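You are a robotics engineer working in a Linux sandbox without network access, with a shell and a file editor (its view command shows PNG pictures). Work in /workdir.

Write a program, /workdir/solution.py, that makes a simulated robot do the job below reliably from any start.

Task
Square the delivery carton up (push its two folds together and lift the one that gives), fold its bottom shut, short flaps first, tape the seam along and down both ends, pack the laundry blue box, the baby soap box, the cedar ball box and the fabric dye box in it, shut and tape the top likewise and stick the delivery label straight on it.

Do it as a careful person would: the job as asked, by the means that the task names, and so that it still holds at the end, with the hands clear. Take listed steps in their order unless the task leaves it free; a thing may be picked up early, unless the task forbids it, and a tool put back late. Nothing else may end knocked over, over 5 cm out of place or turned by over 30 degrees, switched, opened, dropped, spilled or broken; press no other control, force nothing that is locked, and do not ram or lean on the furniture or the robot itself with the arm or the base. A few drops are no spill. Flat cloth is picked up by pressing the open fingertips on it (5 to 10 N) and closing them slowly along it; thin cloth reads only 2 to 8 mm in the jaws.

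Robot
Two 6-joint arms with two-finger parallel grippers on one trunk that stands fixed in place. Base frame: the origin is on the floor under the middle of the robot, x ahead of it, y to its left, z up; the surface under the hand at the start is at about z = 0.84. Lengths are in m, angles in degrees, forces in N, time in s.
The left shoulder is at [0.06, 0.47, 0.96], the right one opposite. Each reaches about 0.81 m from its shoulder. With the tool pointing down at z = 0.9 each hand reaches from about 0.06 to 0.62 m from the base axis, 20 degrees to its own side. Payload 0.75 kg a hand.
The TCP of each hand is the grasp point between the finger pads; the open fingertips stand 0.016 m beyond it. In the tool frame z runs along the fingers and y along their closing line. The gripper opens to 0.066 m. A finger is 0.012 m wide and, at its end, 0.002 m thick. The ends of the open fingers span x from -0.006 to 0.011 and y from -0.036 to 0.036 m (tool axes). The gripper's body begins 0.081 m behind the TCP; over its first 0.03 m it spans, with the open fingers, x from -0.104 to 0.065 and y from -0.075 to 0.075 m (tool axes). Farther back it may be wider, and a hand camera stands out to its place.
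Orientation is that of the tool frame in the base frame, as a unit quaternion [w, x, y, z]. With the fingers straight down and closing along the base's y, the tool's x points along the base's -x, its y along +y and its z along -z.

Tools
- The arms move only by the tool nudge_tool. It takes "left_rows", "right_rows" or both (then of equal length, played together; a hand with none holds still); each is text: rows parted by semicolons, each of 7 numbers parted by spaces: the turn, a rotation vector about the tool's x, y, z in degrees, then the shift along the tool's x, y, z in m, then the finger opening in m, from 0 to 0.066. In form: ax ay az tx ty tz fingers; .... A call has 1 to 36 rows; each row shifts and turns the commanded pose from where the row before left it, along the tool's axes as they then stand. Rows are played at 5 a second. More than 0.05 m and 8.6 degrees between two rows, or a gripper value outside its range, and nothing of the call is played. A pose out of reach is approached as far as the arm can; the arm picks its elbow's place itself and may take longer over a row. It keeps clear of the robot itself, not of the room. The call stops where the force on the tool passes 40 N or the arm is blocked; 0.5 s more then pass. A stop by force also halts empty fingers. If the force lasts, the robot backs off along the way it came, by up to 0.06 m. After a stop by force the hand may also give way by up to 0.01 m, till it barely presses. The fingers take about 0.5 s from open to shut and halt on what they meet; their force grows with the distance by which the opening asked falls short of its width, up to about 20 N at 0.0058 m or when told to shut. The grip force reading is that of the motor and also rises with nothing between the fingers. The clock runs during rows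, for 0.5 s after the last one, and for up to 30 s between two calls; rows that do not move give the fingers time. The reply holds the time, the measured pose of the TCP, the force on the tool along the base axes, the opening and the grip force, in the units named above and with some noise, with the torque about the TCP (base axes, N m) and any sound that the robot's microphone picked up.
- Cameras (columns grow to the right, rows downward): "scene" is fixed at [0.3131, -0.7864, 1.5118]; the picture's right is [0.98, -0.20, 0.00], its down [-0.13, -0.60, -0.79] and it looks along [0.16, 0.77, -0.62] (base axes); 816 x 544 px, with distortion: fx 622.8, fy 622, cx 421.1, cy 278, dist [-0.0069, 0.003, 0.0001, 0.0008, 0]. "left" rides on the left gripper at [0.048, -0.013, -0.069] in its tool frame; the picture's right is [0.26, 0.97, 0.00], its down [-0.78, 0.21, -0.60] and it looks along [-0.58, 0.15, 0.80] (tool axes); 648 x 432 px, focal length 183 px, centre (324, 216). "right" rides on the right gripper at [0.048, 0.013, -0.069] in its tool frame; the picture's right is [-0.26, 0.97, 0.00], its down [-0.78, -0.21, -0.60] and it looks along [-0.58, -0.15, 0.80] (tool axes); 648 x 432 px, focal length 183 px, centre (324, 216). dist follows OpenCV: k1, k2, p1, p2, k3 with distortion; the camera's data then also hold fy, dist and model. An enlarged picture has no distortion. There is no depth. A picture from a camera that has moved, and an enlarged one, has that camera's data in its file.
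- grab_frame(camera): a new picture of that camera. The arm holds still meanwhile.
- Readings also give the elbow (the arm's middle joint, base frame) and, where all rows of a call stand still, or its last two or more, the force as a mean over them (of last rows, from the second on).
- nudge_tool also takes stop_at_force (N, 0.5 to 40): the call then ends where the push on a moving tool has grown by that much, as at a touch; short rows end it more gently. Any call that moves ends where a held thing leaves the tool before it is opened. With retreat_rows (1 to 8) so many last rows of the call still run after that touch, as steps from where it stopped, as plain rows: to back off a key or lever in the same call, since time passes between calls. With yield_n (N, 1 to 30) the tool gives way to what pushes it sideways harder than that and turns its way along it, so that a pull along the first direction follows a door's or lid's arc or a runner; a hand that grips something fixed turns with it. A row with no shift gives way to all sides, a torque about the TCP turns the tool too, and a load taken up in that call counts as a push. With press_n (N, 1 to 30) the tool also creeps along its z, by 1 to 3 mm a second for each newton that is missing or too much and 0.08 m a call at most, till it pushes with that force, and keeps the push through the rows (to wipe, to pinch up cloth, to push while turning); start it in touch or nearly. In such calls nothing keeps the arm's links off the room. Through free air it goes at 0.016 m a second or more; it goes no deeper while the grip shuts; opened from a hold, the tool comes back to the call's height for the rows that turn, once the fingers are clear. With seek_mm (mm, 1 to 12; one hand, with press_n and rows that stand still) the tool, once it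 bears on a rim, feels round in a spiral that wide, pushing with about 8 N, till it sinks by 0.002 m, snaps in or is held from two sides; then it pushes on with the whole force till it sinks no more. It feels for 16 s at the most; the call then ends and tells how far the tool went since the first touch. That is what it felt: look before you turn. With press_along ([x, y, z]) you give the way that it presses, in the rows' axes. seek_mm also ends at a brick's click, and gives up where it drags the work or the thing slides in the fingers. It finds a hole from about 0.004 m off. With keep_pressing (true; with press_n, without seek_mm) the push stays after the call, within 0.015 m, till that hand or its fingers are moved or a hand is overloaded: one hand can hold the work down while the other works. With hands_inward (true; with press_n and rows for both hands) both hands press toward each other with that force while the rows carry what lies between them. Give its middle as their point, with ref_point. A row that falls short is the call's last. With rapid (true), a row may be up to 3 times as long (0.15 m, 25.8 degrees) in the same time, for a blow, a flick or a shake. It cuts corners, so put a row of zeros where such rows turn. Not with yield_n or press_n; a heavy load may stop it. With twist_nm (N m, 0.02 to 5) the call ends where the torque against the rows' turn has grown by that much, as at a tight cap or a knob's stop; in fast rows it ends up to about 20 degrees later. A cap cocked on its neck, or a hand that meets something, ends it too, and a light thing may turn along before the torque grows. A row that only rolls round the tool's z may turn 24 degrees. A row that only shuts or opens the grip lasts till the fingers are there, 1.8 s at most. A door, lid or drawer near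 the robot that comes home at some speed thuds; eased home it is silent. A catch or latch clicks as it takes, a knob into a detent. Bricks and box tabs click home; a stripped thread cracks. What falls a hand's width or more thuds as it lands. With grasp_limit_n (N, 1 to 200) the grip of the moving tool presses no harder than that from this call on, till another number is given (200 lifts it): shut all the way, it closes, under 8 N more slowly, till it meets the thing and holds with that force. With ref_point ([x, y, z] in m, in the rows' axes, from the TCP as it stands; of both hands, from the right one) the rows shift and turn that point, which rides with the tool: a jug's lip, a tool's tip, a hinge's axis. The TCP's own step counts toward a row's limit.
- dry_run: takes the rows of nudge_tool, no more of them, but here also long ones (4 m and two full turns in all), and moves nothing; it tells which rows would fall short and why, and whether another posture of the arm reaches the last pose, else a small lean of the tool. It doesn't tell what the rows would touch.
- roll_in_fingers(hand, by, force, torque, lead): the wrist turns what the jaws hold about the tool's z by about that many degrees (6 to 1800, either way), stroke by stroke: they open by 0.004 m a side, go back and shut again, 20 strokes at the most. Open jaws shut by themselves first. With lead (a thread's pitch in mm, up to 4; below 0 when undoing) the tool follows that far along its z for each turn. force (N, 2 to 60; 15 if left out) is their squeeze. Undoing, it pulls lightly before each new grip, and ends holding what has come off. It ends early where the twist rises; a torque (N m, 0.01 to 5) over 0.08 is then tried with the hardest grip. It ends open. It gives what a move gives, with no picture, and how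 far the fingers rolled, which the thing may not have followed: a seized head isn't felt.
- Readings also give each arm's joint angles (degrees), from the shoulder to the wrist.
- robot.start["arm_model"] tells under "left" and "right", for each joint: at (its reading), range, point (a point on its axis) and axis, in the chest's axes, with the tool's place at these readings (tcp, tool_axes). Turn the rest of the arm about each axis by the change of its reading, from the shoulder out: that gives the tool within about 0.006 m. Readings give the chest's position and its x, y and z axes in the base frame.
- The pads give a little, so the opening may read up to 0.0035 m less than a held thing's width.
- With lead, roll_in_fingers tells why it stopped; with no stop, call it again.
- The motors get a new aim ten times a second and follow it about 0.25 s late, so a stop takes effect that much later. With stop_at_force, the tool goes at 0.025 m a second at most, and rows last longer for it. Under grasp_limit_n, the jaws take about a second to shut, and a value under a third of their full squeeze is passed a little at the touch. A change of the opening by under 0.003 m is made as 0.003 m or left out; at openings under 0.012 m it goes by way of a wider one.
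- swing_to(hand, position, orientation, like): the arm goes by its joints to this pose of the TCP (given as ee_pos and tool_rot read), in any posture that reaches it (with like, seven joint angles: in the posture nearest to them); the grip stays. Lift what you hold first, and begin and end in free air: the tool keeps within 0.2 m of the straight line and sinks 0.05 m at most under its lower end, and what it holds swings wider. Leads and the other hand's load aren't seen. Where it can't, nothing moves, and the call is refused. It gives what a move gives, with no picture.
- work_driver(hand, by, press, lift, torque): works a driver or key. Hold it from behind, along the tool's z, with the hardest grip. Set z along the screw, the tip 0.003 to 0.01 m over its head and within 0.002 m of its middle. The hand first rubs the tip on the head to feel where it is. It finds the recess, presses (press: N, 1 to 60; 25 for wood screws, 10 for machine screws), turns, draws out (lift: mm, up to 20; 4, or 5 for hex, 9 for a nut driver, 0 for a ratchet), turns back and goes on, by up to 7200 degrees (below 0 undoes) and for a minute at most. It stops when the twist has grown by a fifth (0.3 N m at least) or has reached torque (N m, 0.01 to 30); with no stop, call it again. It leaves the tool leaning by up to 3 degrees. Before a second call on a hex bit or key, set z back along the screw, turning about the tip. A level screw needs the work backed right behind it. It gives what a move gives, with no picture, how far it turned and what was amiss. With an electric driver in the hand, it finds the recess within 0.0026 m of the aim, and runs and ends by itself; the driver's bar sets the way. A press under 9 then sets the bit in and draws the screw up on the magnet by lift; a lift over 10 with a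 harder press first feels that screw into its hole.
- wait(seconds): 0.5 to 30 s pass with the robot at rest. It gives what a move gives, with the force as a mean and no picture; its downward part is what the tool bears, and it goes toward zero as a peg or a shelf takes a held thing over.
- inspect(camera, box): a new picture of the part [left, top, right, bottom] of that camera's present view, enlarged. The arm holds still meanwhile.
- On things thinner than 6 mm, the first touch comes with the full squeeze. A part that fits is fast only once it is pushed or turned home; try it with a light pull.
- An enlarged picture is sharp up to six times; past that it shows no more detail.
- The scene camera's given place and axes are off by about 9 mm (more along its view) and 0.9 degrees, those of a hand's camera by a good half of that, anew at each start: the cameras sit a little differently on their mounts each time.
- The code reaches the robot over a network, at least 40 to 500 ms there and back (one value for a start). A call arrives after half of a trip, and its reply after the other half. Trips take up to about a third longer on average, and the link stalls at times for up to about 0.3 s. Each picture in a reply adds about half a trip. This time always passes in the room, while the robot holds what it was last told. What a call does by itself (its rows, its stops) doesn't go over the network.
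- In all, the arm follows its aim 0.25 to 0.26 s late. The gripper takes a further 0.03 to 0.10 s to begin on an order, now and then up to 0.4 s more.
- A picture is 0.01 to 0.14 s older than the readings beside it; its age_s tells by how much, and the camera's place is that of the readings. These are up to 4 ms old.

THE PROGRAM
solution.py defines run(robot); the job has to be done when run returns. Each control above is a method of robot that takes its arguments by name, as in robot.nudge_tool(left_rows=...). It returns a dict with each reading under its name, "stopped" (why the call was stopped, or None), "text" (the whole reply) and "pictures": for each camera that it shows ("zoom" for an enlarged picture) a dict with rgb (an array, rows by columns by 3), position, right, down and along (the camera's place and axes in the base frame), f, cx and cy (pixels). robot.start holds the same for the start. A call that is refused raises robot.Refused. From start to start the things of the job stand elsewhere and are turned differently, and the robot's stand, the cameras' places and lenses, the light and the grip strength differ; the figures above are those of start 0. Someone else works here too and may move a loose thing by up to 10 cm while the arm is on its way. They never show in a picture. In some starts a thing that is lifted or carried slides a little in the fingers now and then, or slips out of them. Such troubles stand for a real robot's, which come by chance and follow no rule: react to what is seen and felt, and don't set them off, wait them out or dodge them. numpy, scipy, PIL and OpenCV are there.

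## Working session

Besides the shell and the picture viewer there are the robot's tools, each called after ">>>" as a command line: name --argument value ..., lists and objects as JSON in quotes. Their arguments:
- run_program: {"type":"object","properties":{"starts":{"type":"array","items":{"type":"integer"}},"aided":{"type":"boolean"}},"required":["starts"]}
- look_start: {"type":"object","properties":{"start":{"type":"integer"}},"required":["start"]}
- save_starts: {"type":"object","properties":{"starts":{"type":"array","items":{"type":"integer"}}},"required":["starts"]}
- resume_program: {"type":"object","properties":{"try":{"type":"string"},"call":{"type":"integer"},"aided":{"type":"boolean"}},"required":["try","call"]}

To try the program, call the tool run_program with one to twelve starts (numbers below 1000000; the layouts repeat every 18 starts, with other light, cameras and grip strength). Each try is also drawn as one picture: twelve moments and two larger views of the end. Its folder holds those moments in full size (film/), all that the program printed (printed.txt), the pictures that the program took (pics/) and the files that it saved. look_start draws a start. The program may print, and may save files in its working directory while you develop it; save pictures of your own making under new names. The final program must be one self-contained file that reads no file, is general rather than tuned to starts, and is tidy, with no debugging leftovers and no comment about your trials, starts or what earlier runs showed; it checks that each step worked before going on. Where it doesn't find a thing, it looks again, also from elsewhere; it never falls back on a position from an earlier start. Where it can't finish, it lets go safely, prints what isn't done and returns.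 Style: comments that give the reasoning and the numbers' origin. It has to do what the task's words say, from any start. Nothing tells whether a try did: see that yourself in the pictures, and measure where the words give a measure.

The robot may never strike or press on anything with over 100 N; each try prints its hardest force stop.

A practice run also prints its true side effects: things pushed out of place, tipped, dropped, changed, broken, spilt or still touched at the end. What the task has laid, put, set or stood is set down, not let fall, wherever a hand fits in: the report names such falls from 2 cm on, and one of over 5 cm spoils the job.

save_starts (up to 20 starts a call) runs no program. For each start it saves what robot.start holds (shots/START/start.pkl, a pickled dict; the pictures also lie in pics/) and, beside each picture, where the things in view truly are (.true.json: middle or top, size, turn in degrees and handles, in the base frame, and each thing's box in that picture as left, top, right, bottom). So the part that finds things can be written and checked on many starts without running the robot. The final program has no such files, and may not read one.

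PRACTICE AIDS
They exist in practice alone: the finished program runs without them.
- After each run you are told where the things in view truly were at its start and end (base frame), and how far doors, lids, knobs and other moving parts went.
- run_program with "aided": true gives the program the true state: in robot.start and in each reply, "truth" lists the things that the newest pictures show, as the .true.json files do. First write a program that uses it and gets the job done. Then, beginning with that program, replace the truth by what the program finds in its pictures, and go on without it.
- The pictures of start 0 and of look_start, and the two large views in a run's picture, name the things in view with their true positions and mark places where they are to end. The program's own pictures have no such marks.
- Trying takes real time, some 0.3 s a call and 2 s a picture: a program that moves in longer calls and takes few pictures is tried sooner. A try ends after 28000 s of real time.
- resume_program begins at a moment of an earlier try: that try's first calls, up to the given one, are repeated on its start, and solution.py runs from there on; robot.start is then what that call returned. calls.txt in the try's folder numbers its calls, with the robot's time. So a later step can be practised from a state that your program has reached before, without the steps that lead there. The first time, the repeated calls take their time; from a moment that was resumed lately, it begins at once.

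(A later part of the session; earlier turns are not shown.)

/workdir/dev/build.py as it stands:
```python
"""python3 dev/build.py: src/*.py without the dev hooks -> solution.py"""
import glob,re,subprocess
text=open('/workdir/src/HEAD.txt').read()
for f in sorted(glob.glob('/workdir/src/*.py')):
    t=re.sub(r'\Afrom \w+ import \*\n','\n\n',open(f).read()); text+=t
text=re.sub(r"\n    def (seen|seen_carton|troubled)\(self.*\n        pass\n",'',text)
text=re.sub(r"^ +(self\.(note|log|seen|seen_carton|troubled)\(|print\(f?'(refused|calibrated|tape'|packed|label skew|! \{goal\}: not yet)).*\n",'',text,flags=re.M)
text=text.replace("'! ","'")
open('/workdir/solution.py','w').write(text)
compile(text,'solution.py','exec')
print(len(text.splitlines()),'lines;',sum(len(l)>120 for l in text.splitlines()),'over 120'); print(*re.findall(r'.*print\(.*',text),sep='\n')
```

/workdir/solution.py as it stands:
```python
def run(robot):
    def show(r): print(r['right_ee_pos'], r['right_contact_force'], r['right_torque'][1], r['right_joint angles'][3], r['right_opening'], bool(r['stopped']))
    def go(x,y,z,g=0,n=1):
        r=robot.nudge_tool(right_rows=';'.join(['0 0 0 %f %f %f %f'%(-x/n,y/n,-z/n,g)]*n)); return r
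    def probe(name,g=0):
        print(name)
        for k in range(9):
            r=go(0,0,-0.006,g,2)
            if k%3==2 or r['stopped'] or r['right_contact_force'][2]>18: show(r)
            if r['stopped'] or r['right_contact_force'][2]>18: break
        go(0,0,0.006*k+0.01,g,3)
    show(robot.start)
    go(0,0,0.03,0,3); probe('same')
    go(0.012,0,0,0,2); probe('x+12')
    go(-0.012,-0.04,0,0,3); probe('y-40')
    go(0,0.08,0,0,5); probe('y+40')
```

>>> resume_program --try "129_start2029" --call 724

```text
start 2029: the program ran to its end; ended at 1014 s after 33 calls; force stops 0; side effects: pc gun is still touched; picture: runs/131_start2029/film.png
truly, at the start (base frame, m): delivery carton middle [0.445, -0.115, 0.842], turned -90.0 degrees; laundry blue box middle [0.435, 0.2, 0.869], turned -90.0 degrees; delivery carton inside top [0.4, -0.115, 0.918], turned -90.0 degrees; baby soap box middle [0.435, 0.09, 0.868], turned -90.0 degrees; cedar ball box middle [0.35, 0.2, 0.87], turned -90.0 degrees; fabric dye box middle [0.35, 0.09, 0.867], turned -90.0 degrees; delivery label middle [0.56, 0.145, 0.926], turned -90.0 degrees; delivery carton front bottom flap middle [0.356, -0.115, 0.842], turned to 0.0 degrees (shut 90.0, open 0.0); delivery carton left bottom flap middle [0.36, -0.08, 0.848], turned to 0.0 degrees (shut 90.0, open 0.0); delivery carton back bottom flap middle [0.356, -0.265, 0.851], turned to 0.0 degrees (shut 90.0, open 0.0); delivery carton left wall middle [0.445, -0.08, 0.848], turned to 2.0 degrees (shut 90.0, open 0.0); delivery carton back wall middle [0.445, -0.265, 0.851], turned to 178.0 degrees (shut 90.0, open 0.0); delivery carton left top flap middle [0.53, -0.08, 0.848], turned to 0.0 degrees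 (shut 90.0, open 0.0); delivery carton front top flap middle [0.534, -0.115, 0.842], turned to 0.0 degrees (shut 90.0, open 0.0); delivery carton back top flap middle [0.534, -0.265, 0.851], turned to 0.0 degrees (shut 90.0, open 0.0); red tape gun middle [0.476, -0.472, 0.88], turned 0.0 degrees
truly, at the end (base frame, m): delivery carton middle [0.281, -0.175, 0.892], turned 134.0 degrees; delivery label middle [0.56, 0.145, 0.926], turned -90.0 degrees; red tape gun middle [0.294, -0.431, 0.921], turned 1.0 degrees; delivery carton right top flap middle [0.283, -0.066, 0.939], turned to 90.0 degrees (shut 90.0, open 0.0); delivery carton right wall middle [0.256, -0.039, 0.892], turned to 88.0 degrees (shut 90.0, open 0.0); delivery carton back top flap middle [0.36, -0.09, 0.943], turned to 90.3 degrees (shut 90.0, open 0.0); delivery carton back wall middle [0.387, -0.064, 0.892], turned to 92.0 degrees (shut 90.0, open 0.0); delivery carton front top flap middle [0.308, -0.148, 0.943], turned to 90.1 degrees (shut 90.0, open 0.0); delivery carton front bottom flap middle [0.308, -0.148, 0.842], turned to 90.0 degrees (shut 90.0, open 0.0); tape gun board middle [0.477, -0.475, 0.845], turned -90.0 degrees; goods board middle [0.48, 0.145, 0.845], turned -90.0 degrees; delivery carton left wall middle [0.412, -0.199, 0.892], turned to 88.0 degrees (shut 90.0, open 0.0); label feeder middle [0.586, 0.145, 0.888], turned -90.0 degrees
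truly, parts that move: delivery carton front bottom flap turns from 90 (shut) to 0 (open) degrees: 0 at the start, 0 to 90 on the way, 90 at the end; delivery carton left bottom flap turns from 90 (shut) to 0 (open) degrees: 0 at the start, 0 to 0 on the way, 0 at the end; delivery carton back bottom flap turns from 90 (shut) to 0 (open) degrees: 0 at the start, 0 to 0 on the way, 0 at the end; delivery carton left wall turns from 90 (shut) to 0 (open) degrees: 2 at the start, 2 to 88 on the way, 88 at the end; delivery carton back wall turns from 90 (shut) to 0 (open) degrees: 178 at the start, 92 to 178 on the way, 92 at the end; delivery carton left top flap turns from 90 (shut) to 0 (open) degrees: 0 at the start, 0 to 0 on the way, 0 at the end; delivery carton front top flap turns from 90 (shut) to 0 (open) degrees: 0 at the start, 0 to 90.1 on the way, 90.1 at the end; delivery carton back top flap turns from 90 (shut) to 0 (open) degrees: 0 at the start, 0 to 90.3 on the way, 90.3 at the end
[0.248, -0.4934, 0.8515] [22.0, 4.7, 31.3] 4.54 152.4 0.0112 False
same
[0.2334, -0.4936, 0.8614] [4.3, 0.3, 18.2] 2.48 152.0 0.0112 False
x+12
[0.244, -0.4924, 0.8563] [0.4, 0.8, 3.6] 0.68 150.3 0.0112 False
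[0.2481, -0.4925, 0.84] [3.8, 0.4, 9.5] 0.89 151.5 0.0112 False
[0.2515, -0.4931, 0.8248] [7.1, -2.2, 15.6] 0.72 152.5 0.0109 False
y-40
[0.2347, -0.532, 0.8626] [1.3, 0.8, 3.2] 0.63 150.1 0.0114 False
[0.2382, -0.5342, 0.8465] [6.6, -0.4, 10.6] 1.63 151.3 0.0112 False
[0.2438, -0.5362, 0.8324] [6.4, -3.9, 20.6] 0.67 152.3 0.0112 False
y+40
[0.2289, -0.453, 0.8631] [0.3, -0.7, 2.5] 0.69 152.1 0.0112 False
[0.2344, -0.4522, 0.856] [8.2, 0.9, 26.9] 3.32 152.5 0.0112 False
```

```bash
cd /workdir; python3 dev/build.py; python3 dev/lint.py; wc -l solution.py; cmp solution.py dev/state/good_127.py && echo same; cat src/n_tape.py
```

```text
2544 lines; 0 over 120
            print('Even after three strips, the tape does not show everywhere.')
            print(f'{goal}: {trouble}')
                print(f'get clear: {trouble}')
        print(f'Stopped, because {trouble}. Not done: {", ".join(step[0] for step in steps)}.')
        print(f'Not all is cleared away, because {trouble}.')
2544 solution.py
same
from m_close import *
# ---------------------------------------------------------------- taping

TAIL = LID - 0.052  # the roller goes this far down the end walls; the tape then reaches 60 mm down
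LANES = -0.002, -0.01  # where the roller runs, from the seam toward the robot
FROM_ABOVE = vec(0, 0, 90, 0, 90, 0)  # the right arm's posture over the lying gun
GUN_DEPTH = 0.053  # how far below the handle's axis the TCP is, when the handle lies at the fingers' roots


def gun_at(roller, seam, lean):
    """The gun with its roller at a point, for taping toward the heading `seam`; at lean 0 its handle is upright."""
    ahead = rot_z(seam) @ X
    x, y = -cosd(lean) * Z - sind(lean) * ahead, sind(lean) * Z - cosd(lean) * ahead
    R = np.column_stack([x, y, np.cross(x, y)])
    return Pose(roller - R @ ROLLER, R)


def twisted(gun, force, give):
    """The gun turned about the grip by `give` degrees per N m of its own weight and of a force on its roller."""
    grip, axis = gun(HANDLE), gun.R[:, 2]
    torque = np.cross(gun(ROLLER) - grip, force) + np.cross(gun((0.02, 0, 0)) - grip, -1.7 * Z)
    return gun.turned(give * axis * (axis @ torque), grip)


def tape_contrast(views, carton, side):
    """How much redder than the card beside it the seam shows, every 4 mm: on the lid (side 0) or down an end wall.

    In log(red/green), tape differs from card by 0.08 in deep shade and by 0.2 in the light."""
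    spots = ([(side * END, LID - drop) for drop in np.arange(0.008, 0.053, 0.004)] if side
             else [(x, LID) for x in np.arange(0.008 - END, END - 0.007, 0.004)])
    across = np.outer((0.008, 0.012, 0.016, 0.036, 0.044, 0.052), (-1, 1)).ravel()  # the tape is 48 mm wide
    points = carton.pose([[(x, y, z) for y in across] for x, z in spots])
    normal = carton.pose.R @ (side * X if side else Z)
    contrast, sharpness = np.zeros((2, len(views), len(spots)))
    for index, view in enumerate(views):
        if unit(view.pose.p - points[0, 0]) @ normal > 0.3:
            pixels = view.pixels(points)
            rgb = view.sample(pixels)
            tint = np.log(rgb + 4) @ vec(1, -1, 0)
            usable = view.sees(points.reshape(-1, 3)).reshape(tint.shape).all(1) & (rgb[:, 0, 1] < 0.96 * view.ceiling)
            contrast[index] = np.median(tint[:, :6], 1) - np.median(tint[:, 6:], 1)
            sharpness[index] = np.linalg.norm(np.gradient(pixels[:, 0], axis=0), axis=1) * usable
    # Glare may hide the tape from one camera; a blurred view may hide a gap.
    return np.where(sharpness > sharpness.max(0) / 2, contrast, -1).max(0)[sharpness.any(0)]


class Taping:
    """Takes the tape gun, tapes the seam that faces up, and lays the gun down."""

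    def over_handle(self, gun, along, depth):
        """The right tool over the handle of the lying gun, its TCP that far below the handle's axis."""
        return Pose(gun((along, HANDLE[1], -depth)), aim(heading(gun.R[:, 0]), 90))

    def reach_for_gun(self, along, depth, above, opening):
        """Bring the right hand over the lying gun's handle, and see from there that it has not been moved."""
        for _ in range(4):
            self.travel(self.right, self.over_handle(self.gun.pose, along, depth) + above * Z, opening, FROM_ABOVE)
            if self.stays(self.gun, self.right, 0.006, 0.4):  # the red handle hardly shows against a red floor
                self.gun_home = self.gun_home or self.gun.pose
                return self.over_handle(self.gun.pose, along, depth)
            self.see(self.gun, self.right, 0.3, 75)
        raise Trouble('the tape gun does not stay where it was seen')

    def slide_gun(self, goal):
        """Take the lying gun's handle between the fingertips and slide it over its board."""
        rig, right = self.rig, self.right
        start, end = self.reach_for_gun(-0.052, 0.004, 0.08, OPEN), self.over_handle(goal, -0.052, 0.004)
        rig.move({right: start + 0.035 * Z}, speed=0.08)
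        rig.settle(right)
        rig.move({right: start}, speed=0.06)
        rig.settle(right)
        rig.move({right: 0.0}, hold=2)
        rig.move({right: end}, speed=0.06)
        rig.move({right: [0.05, end + 0.07 * Z]})
        self.gun.pose = goal
        self.see(self.gun, right, 0.3, 75)

    def overhanging(self, y):
        """The gun at that y, lying with the place where it is held 27 mm out over the table's edge."""
        point = vec(self.table_edge - y * sind(self.table_slant) - 0.027 - HANDLE[0], y, 0)
        return Pose(point + Z * (self.support(point + ROLL) + self.gun.size[2] / 2))

    def take_gun(self):
        """Between the fingertips the gun would swing down. So its handle is drawn out over the table's edge and
        taken at the fingers' roots, where it lies against the hand."""
        rig, right, gun = self.rig, self.right, self.gun
        self.see(gun, right, 0.3, 75)
        for _ in range(3):
            goal = self.overhanging(gun.pose.p[1])
            if abs(gun.pose(HANDLE)[0] - goal(HANDLE)[0]) < 0.008 and abs(heading(gun.pose.R[:, 0])) < 12:
                break
            self.slide_gun(goal)
        deep = self.reach_for_gun(HANDLE[0], GUN_DEPTH, 0.125, OPEN)
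        rig.move({right: (deep + 0.03 * Z, 0.05)}, speed=0.08)
        rig.settle(right)
        rig.move({right: deep}, speed=0.04)
        rig.settle(right, tries=1)
        rig.move({right: 0.0}, hold=3)
        if not 0.007 < right.opening < 0.017:
            raise Trouble("the gun's handle is not between the fingers' roots")
        self.carry(right, gun, 0.2, -GUN_DEPTH)
        rig.move({right: deep + 0.12 * Z}, speed=0.06)
        self.show_gun()
        self.check_gun()

    def show_gun(self):
        """The gun can slide and swing in the plane of the jaws, which the left camera sees from the side."""
        self.travel(self.right, Pose(self.carton.pose.p * (0, 1, 0) + (0.27, -0.13, 1.1), aim(0, 90)))
        self.watch(self.left, (self.right.pose * self.gun.in_hand).p, 0.26, -15, 5)
        self.see_held(self.gun, self.shots('left', 'scene'))

    def find_gun(self):
        """Look for the gun under the place where it left the hand."""
        gun = self.gun
        height = self.support(gun.pose(ROLL)) + gun.size[2] / 2
        gun.pose = Pose(vec(*gun.pose.p[:2], height), rot_z(heading(gun.pose.R[:, 0])))
        self.see(gun, self.right, 0.3, 75)

    def check_gun(self):
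        """The fingers toe in, so the jaws are forced open as the handle slides toward their tips."""
        if self.right.opening > self.right.load[2] + 0.002 or abs(self.gun.in_hand.R[2, 0]) > sind(9):
            raise Trouble('the gun has slid in the jaws')

    def gun_has_shifted(self):
        """Over the carton the cameras see the gun to about 5 mm only, so just a larger change is believed."""
        before = self.gun.in_hand
        self.see_held(self.gun, self.track_carton())
        if norm(self.gun.in_hand(ROLLER) - before(ROLLER)) < 0.009:
            self.gun.in_hand = before
        return self.gun.in_hand is not before

    def lay_gun(self, y):
        self.set_down(self.gun, self.overhanging(y), 0.05, FROM_ABOVE)

    def put_gun_back(self):
        if abs(self.gun.pose.p[1] - self.gun_home.p[1]) > 0.06:  # it cannot be slid up onto its board
            self.take_gun()
            self.lay_gun(self.gun_home.p[1])
        self.slide_gun(self.gun_home)

    def is_gun_back(self):
        return np.abs(self.gun.blocks() - self.gun_home(self.gun.parts)).max() < 0.025

    def hold_lid(self, along):
        """The left fingers come down astride the seam and hold both long flaps shut."""
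        carton, rig, left = self.carton, self.rig, self.left

        def at(angle, dip):
            point = carton.flap(NEAR, angle)((along, 0.056, CARD / 2))
            _, half, z = carton.pose.inv()(point)
            pose = tip(carton.pose((along, 0, z + 0.004)), aim(carton.seam - 180, dip))
            return left.pressing(pose, -Z * np.interp(angle, (52, 90), (0, 19))), min(OPEN, max(2 * half - 0.004, 0.03))

        dip = next((dip for dip in range(50, 30, -4) if left.stretch(at(45, dip)[0] + 0.025 * Z) < REACH), 30)
        self.travel(left, at(45, dip)[0] + 0.025 * Z, OPEN)
        self.carton_stays()
        rig.settle(left)
        rig.move({left: [at(angle, dip) for angle in sweep(50, 90)]}, speed=0.06, hold=1)
        if carton.pose.inv()(left.pose.ahead(TIP).p)[2] > LID + 0.014:
            raise Trouble('the long flaps do not shut')
        carton.flaps[TOP] = 90

    def roller(self, x, z, facing, lean, force):
        """The right tool's pose with the roller pressing on the carton at (x, z) of its seam's plane.

        `facing` is the surface's direction: -90 the right wall, 0 the lid, 90 the left wall. The gun twists about
        the grip by 8 degrees per N m, wrist and pads together, and the arm gives by 1 mm for 0.8 N."""
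        carton = self.carton
        normal = carton.pose.R @ vec(sind(facing), 0, cosd(facing))
        gun = gun_at(carton.pose((x, self.lane, z)) + normal * ROLLER_RADIUS, carton.seam, lean)
        pose = twisted(gun, normal * force, -8) * self.gun.in_hand.inv() - normal * force / 800
        if facing > 0:  # each degree of skew spares the arm 5 mm of its reach
            return pose.turned(np.clip((self.right.stretch(pose) - REACH + 0.025) / 0.005, 0, 9) * Z, gun(ROLLER))
        # Over the lid the wrist is bent backward. Where it would be nearly straight, its last joint would run into
        # its stop, so there the gun is skewed the other way.
        skewed = [pose.turned(-skew * Z, gun(ROLLER)) for skew in (range(22) if facing == 0 else ())]
        return next((at for at in skewed for q in self.right.postures(at) if q[4] < 0 and q[3] > 20 and q[5] < 155),
                    pose)

    def over_the_top(self, start, end):
        """Postures from one call of `roller` to another, across the place where the wrist is straight.

        Keeping the gun upright there would spin the forearm into its stop. So the forearm and the wrist go evenly
        from the one value to the other, and the gun may lean sideways meanwhile; its roller keeps to its way."""
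        right, ahead = self.right, self.carton.pose.R[:, 0]
        first, last = (next((q for q in right.postures(self.roller(*station)) if q[4] * side > 0), None)
                       for station, side in ((start, 1), (end, -1)))
        if first is None or last is None:
            raise Trouble('the gun cannot be brought round the first edge')
        point, postures = self.gun.in_hand(ROLLER), []
        for share in np.linspace(0, 1, 14):
            wanted, q = self.roller(*(vec(*start) + share * (vec(*end) - start))), first + share * (last - first)

            def miss(change):
                pose = right.forward(q + np.insert(change, 3, (0, 0)))
                spin = turn_of(pose.R @ wanted.R.T)
                clear = unit(Z - ahead) * 0.025 * math.radians(norm(spin))  # a roller that leans dips one rim
                return [*(pose(point) - wanted(point) - clear) * 1000, spin @ np.cross(Z, ahead)]

            postures.append(q + np.insert(least_squares(miss, np.zeros(4)).x, 3, (0, 0)))
        return postures

    def roll(self, x, z, facing, lean, force, tries=4, speed=0.05):
        """Move the roller on to a place, steering it by the joints' readings.

        The force readings are all friction. How hard the roller presses shows in how far the soft arm is held
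        back, and it goes deeper till that is right."""
        right, carton = self.right, self.carton
        normal = carton.pose.R @ vec(sind(facing), 0, cosd(facing))
        for _ in range(tries):
            self.rig.move({right: self.roller(x, z, facing, lean, force) + self.steer}, speed=speed)
            is_at, sent_to = ((pose * self.gun.in_hand)(ROLLER) for pose in (right.pose, right.goal))
            miss = (carton.pose((x, self.lane, z)) + normal * ROLLER_RADIUS
                    - twisted(right.pose * self.gun.in_hand, normal * force, 3)(ROLLER))
            if norm(is_at - sent_to) > 0.028:
                raise Trouble('the roller is caught')
            if force:
                sunk = miss @ normal
                lever = np.cross(is_at - right.pose.p, normal) @ right.pose.R[:, 2]
                lacking = force * (1 / 800 + math.radians(4.9) * lever ** 2) - (is_at - sent_to) @ normal
                # Deeper than this the roller has slipped off the lid's edge, or is pushing the carton away.
                deepest = 0.008 if not facing and abs(x) > END - 0.02 else 0.014
                miss = miss - normal * (sunk + (lacking if sunk < deepest else 0))
            self.steer = np.clip(self.steer + 0.7 * miss, -0.02, 0.02)
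            if norm(miss) < 0.003:
                break

    def press_tape(self, places, rips=1, again=None):
        """Roll over some places and listen: the tape rips off its roll for every 20 mm that stick.

        It sticks only within 15 mm of the seam, and the gun tends to creep toward the hand between the jaws. So if
        too few rips are heard, the roller is lifted, and set on harder and in the other lane: at the same places,
        or at those given."""
        wanted, way, more = self.rig.heard['rip'] + rips, places, 0
        for tries_left in (2, 1, 0):
            try:
                for index, (*place, force) in enumerate(way):
                    self.roll(*place, force + more, *((2, 0.035) if index else (6, 0.025)))
                if self.rig.heard['rip'] >= wanted or not tries_left:
                    return
                more = 1.5
            except Stopped:  # far out, the push and the joints' friction together may read as 40 N
                if not tries_left:
                    raise
                more = -1
            self.lift_roller(*way[-1])
            self.lane = LANES[0] if self.gun_has_shifted() else sum(LANES) - self.lane
            way = again or places
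            self.lift_roller(*way[0])

    def tape_along(self, places):
        """Roll on in steps of 10 mm. A rip comes with every second one, and is overdue at the third."""
        silent = []
        for place in places:
            heard, silent = self.rig.heard['rip'], silent + [place]
            self.press_tape([place], len(silent) == 3, silent)
            if self.rig.heard['rip'] > heard or len(silent) == 3:
                silent = []

    def lift_roller(self, x, z, facing, lean, _):
        self.roll(x + 0.006 * sind(facing), z + 0.006 * cosd(facing), facing, lean, 0, tries=2)

    def tape(self, aside):
        """One strip up the right wall, along the seam and down the left wall; the gun is then laid at y = aside."""
        self.take_gun()
        self.hold_lid(0.072)
        self.in_one_piece = False
        self.tape_first_wall()
        # The tails of the two seams overlap. There the tape may catch on the other one and be cut, which does no harm.
        snaps = self.rig.heard['snap']
        self.tape_lid()
        self.tape_last_wall()
        in_one_piece = self.rig.heard['snap'] == snaps
        self.tape_tail()
        self.strips, self.in_one_piece = self.strips + 1, in_one_piece
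        self.cut_tape()
        self.lay_gun(aside)

    def is_taped(self):
        # A shut flap is seen to 11 degrees; a loose one rests below 65.
        if self.carton.flaps[TOP, [FAR, NEAR]].min() < 76:
            return False
        if not (self.in_one_piece and self.shows_tape()):
            if self.strips < 3:
                return False
            print('! Even after three strips, the tape does not show everywhere.')
        self.strips = 0
        return True

    def tape_first_wall(self):
        self.lane = LANES[0]
        self.travel(self.right, self.roller(-END - 0.05, LID + 0.01, -90, -48, 0), like=vec(0, 0, 90, 90, 60, 110))
        self.check_gun()
        self.gun_has_shifted()
        self.roll(-END - 0.01, TAIL, -90, -55, 0)
        lower, tail, middle, upper, edge = [(-END, z, -90, -55, 6.5)
                                            for z in (TAIL - 0.008, TAIL, LID - 0.031, LID - 0.014, LID - 0.006)]
        self.press_tape([tail, middle], 2, [lower, middle])
        self.track_carton()  # the roller tips it by up to 3 degrees
        self.press_tape([upper], 1, [edge])

    def tape_lid(self):
        carton, rig, left, right = self.carton, self.rig, self.left, self.right
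        heard, start, end = rig.heard['rip'], (-END - 0.002, LID, -70, -35, 0), (-END + 0.006, LID + 0.005, 0, 30, 0)
        rig.move({right: self.roller(*start)}, speed=0.06)
        rig.follow({right: self.over_the_top(start, end)})
        self.track_carton()  # if the tape's pull had tipped it, it has now dropped back
        self.roll(*end)
        # It has to stick right at the first edge, or it is cut there. The long flaps end 7 mm short of the last one.
        places = [(x, LID, 0, np.interp(x, (-END, -0.03, END), (31, 12, 31)), 6)
                  for x in np.linspace(0.008 - END, END - 0.014, 22)]
        self.press_tape(places[:1], rig.heard['rip'] == heard)
        self.tape_along(places[1:9])
        # The tape holds the flaps now. The left hand makes way and holds the carton beside the tape,
        # because the tape's pull would tip it over.
        beside = self.beside_seam()
        rig.move({left: [left.pose + carton.pose.R @ vec(0.02, 0, 0.012), (beside + 0.02 * Z, 0.0)]}, speed=0.08)
        rig.settle(left)
        rig.move({left: [beside, left.pressing(beside, -14 * Z)]}, speed=0.05)
        self.track_carton()
        self.tape_along(places[9:])
        self.track_carton()

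    def beside_seam(self):
        return tip(self.carton.pose((0.09, -0.064, LID + 0.005)), aim(self.carton.seam - 222, 21))

    def tape_last_wall(self):
        self.roll(END, LID + 0.005, 15, 50, 0, tries=1)
        self.roll(END + 0.004, LID + 0.003, 55, 75, 0, tries=1)
        # Set on any higher, the roller would climb back onto the edge.
        places = [(END, LID - drop, 90, 85, 5.5) for drop in (0.022, 0.013, 0.032)]
        self.lift_roller(*places[0])
        self.press_tape(places, 2)

    def tape_tail(self):
        middle, tail, lower = [(END, LID - drop, 90, 85, 5.5) for drop in (0.032, 0.049, 0.055)]
        self.press_tape([tail], 1, [middle, lower])
        self.lift_roller(*tail)

    def cut_tape(self):
        """The blade cuts the tape once the gun is about 0.1 m from where it last stuck. Then the left hand lets go."""
        carton, rig, left, right = self.carton, self.rig, self.left, self.right
        off = self.roller(END, TAIL, 90, 85, 0)
        rig.move({right: [off + carton.pose.R @ vec(*step) for step in ((0.014, 0.025, 0.02), (0.018, 0.07, 0.135))]},
                 speed=0.08)
        beside = self.beside_seam()
        rig.move({left: [beside + 0.015 * Z, beside + carton.pose.R @ vec(0.05, -0.01, 0.04)]})

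    def shows_tape(self):
        """Whether the tape shows along the seam and down both ends, without a gap."""
        carton = self.carton
        views = self.shots('left', 'right', 'scene')
        views.append(self.watch(self.right, carton.pose((-END, 0, LID - 0.03)), 0.24, 55, 30))
        self.log('tape', views, carton, carton, None)
        print('tape', *[np.round(np.percentile(tape_contrast(views, carton, side), (0, 50)) * 100) for side in (-1, 0, 1) if len(tape_contrast(views, carton, side))])
        return all((tape_contrast(views, carton, side) < 0.045).sum() < 2 for side in (-1, 0, 1))
```

```bash
cd /workdir; cat src/z_job.py
```

```text
from q_label import *
# ---------------------------------------------------------------- the job


class Job(Looking, Squaring, Closing, Taping, Turning, Packing, Labelling):
    def __init__(self, robot):
        self.robot, self.rig = robot, Rig(robot)
        self.left, self.right = self.rig.arms
        self.held = {'left': (), 'right': ()}
        self.carton = self.gun_home = None
        self.strips, self.in_one_piece = 0, False  # how often the present seam has been taped, and how the last time
        self.lane, self.steer = LANES[0], np.zeros(3)
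        self.gun = Thing('tape gun', ['red', 'tape'], (0.306, 0.125, 0.058), GUN_BLOCKS, GUN_SHAPE, HANDLE)
        self.boxes = [Thing(name, [colour], size) for name, colour, size in GOODS]
        self.label, self.feeder = Thing('label', ['white'], LABEL), Thing('label feeder', ['dark'], FEEDER)
        self.boards = [board_named('tape gun board', 0.16), board_named('goods board', 0.22)]
        # Till the table has been surveyed, the hands keep 0.1 m above it, and clear of its far side.
        self.room = np.array([PLATFORM, span((0.2, 1.1), (-0.9, 0.9), (0.7, TABLE + 0.1)),
                              span((0.68, 1.1), (-0.9, 0.9), (0.7, 1.3))])

    def work_place(self, upright):
        """Where both hands reach the standing carton best, between the two boards (from a search over the moves)."""
        right, left = self.boards[0].blocks()[..., 1].max(), self.boards[1].blocks()[..., 1].min()
        if upright:
            x = self.table_edge + 0.065
            y = min(max(-0.12 - 0.5 * (x - 0.335), right + 0.2), left - 0.145)
            return Pose((x, y, TABLE + LID), rot_z(np.interp(x, (0.335, 0.435), (134, 130))))
        # On its open flaps it tips easily, so it goes as far onto the table as the left hand can follow.
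        x = max(0.375, min(self.table_edge + 0.095, 0.415), self.table_edge + 0.06)
        y = min(max(-0.155, right + 0.155), left - 0.15)
        return Pose((x, y, TABLE + HINGE[0] + FLAP), rot_z(np.interp(x, (0.39, 0.43), (121, 118))))

    def steps(self):
        """Per step: what it is, how it is done, how to tell that it is done, and whether the carton stands upright
        for it (None as long as it is too limp to be slid back to its place)."""
        def bent(least, *walls):
            return lambda: self.carton.flaps[TOP, list(walls)].min() > least

        def packing(box, end, side):
            return f'pack the {box.name}', lambda: self.pack(box, end, side), lambda: not box.pose, True

        return [
            ('open the flat carton', self.square_up, lambda: self.carton.shear >= OPENED, None),
            ('square the carton up', self.square_up, lambda: not self.carton.lies, None),
            ('fold the short bottom flaps', self.fold_short_flaps, bent(55, LEFT, RIGHT), None),
            ('crease the short bottom flaps', self.crease_short_flaps, bent(CREASED, LEFT, RIGHT), None),
            ('fold the long bottom flaps', self.fold_long_flaps, bent(45, FAR, NEAR), False),
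            ('tape the bottom', lambda: self.tape(self.boards[0].pose.p[1] - 0.16), self.is_taped, False),
            ('turn the carton over', lambda: self.turn_over(self.work_place(True)), self.is_turned, False),
            ('spread the long top flaps', self.spread_long_flaps, self.is_spread, True),
            *map(packing, self.boxes, (1, -1, 1, -1), (-1, -1, 1, 1)),
            ('fold the short top flaps', self.fold_short_flaps, bent(55, LEFT, RIGHT), True),
            ('fold the long top flaps', self.fold_long_flaps_over_goods, bent(42, FAR, NEAR), True),
            ('tape the top', lambda: self.tape(self.gun_home.p[1]), self.is_taped, True),
            ('put the tape gun back', self.put_gun_back, self.is_gun_back, None),
            ('stick the label on', self.put_label, self.is_labelled, True),
        ]

    def square_up(self):
        if self.carton.shear < OPENED:
            self.open_tube()
        else:
            self.stand_tube(self.work_place(False))

    def achieve(self, goal, act, reached, upright):
        for _ in range(6):
            if upright is not None and not any(arm.load for arm in self.rig.arms):
                place = self.work_place(upright)
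                off = place.inv() * self.carton.pose
                if norm(off.p[:2]) > 0.015 or abs(heading(off.R[:, 0])) > 5:
                    self.attempt('slide the carton back', lambda: self.shift_carton(place))
            self.attempt(goal, act)
            if reached():
                return
            print(f'! {goal}: not yet')
        raise Trouble(f'six tries to {goal} failed')

    def attempt(self, goal, act):
        """Do something once, get clear if it goes wrong, and see what has become of the carton."""
        before = self.carton.copy()
        try:
            act()
        except (Trouble, self.robot.Refused) as trouble:
            print(f'! {goal}: {trouble}')
            self.troubled()
            self.recover()
        if not self.carton.lies:
            self.carton.come_to_rest()
        if before.lies:
            self.see_carton(before, lying(place_of(before), 2))
        elif before.flaps[BOTTOM, NEAR] == self.carton.flaps[BOTTOM, NEAR]:
            self.see_carton(before)
        else:
            self.see_carton()  # its outline does not tell which end is up

    def recover(self):
        """Draw the hands back, look for what has slipped out of them, and lay the gun down for a fresh grip."""
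        for _ in range(5):
            try:
                fallen = [thing for thing in (self.gun, *self.boxes) if thing.holder and thing.holder.has_lost_load()]
                for thing in fallen:
                    self.let_go(thing)
                if self.gun.holder:
                    self.draw_back(self.right)  # the left hand holds the carton against the tape's pull till then
                self.draw_back(*[arm for arm in self.rig.arms if arm is not self.gun.holder])
                for thing in fallen:
                    self.find_gun() if thing is self.gun else self.account_for(thing)
                if self.gun.holder:
                    self.show_gun()
                    self.lay_gun(self.gun.pose.p[1])
                return
            except (Trouble, self.robot.Refused) as trouble:
                print(f'! get clear: {trouble}')
                self.troubled()
        raise Trouble('the hands cannot get clear')

    def draw_back(self, *arms):
        """Hands that push against each other give way together, or one would shove the carton off the table."""
        empty, ways = [arm for arm in arms if not len(self.held[arm.name])], {}
        for arm in empty:
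            arm.load = None
        if empty:
            self.rig.move({arm: (arm.pose, max(arm.grip, 0.03)) for arm in empty})
        for arm, back in itertools.product(arms, (0, 0.02, 0.05)):
            up = 0.13 if self.gun.holder is arm else 0.06  # far enough for the tape to tear off
            way = [arm.pose.ahead(-back / 2) + 0.01 * Z, arm.pose.ahead(-back) + up * Z]
            if arm.courses([arm.pose] + way, 1.0):
                ways[arm] = way
        if ways:
            self.rig.move(ways, speed=0.04 if self.gun.holder else 0.08)

    def clear_away(self):
        """Put down what the hands still hold, and fold both arms up."""
        for box in self.boxes:
            if box.holder is self.left:
                self.set_down(box, box.pose, OPEN)
            elif box.holder:
                self.stow(box, 0, 1)
        if self.gun_home and not self.is_gun_back():
            self.put_gun_back()
        for arm in self.rig.arms:
            self.rest(arm)

    def troubled(self):
        pass


def run(robot):
    job = Job(robot)
    steps = job.steps()
    try:
        job.survey()
        while steps:
            job.achieve(*steps[0])
            del steps[0]
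    except Exception as trouble:  # whatever has gone wrong, the hands still have to let go
        print(f'Stopped, because {trouble}. Not done: {", ".join(step[0] for step in steps)}.')
    try:
        job.clear_away()
    except Exception as trouble:
        print(f'Not all is cleared away, because {trouble}.')
```

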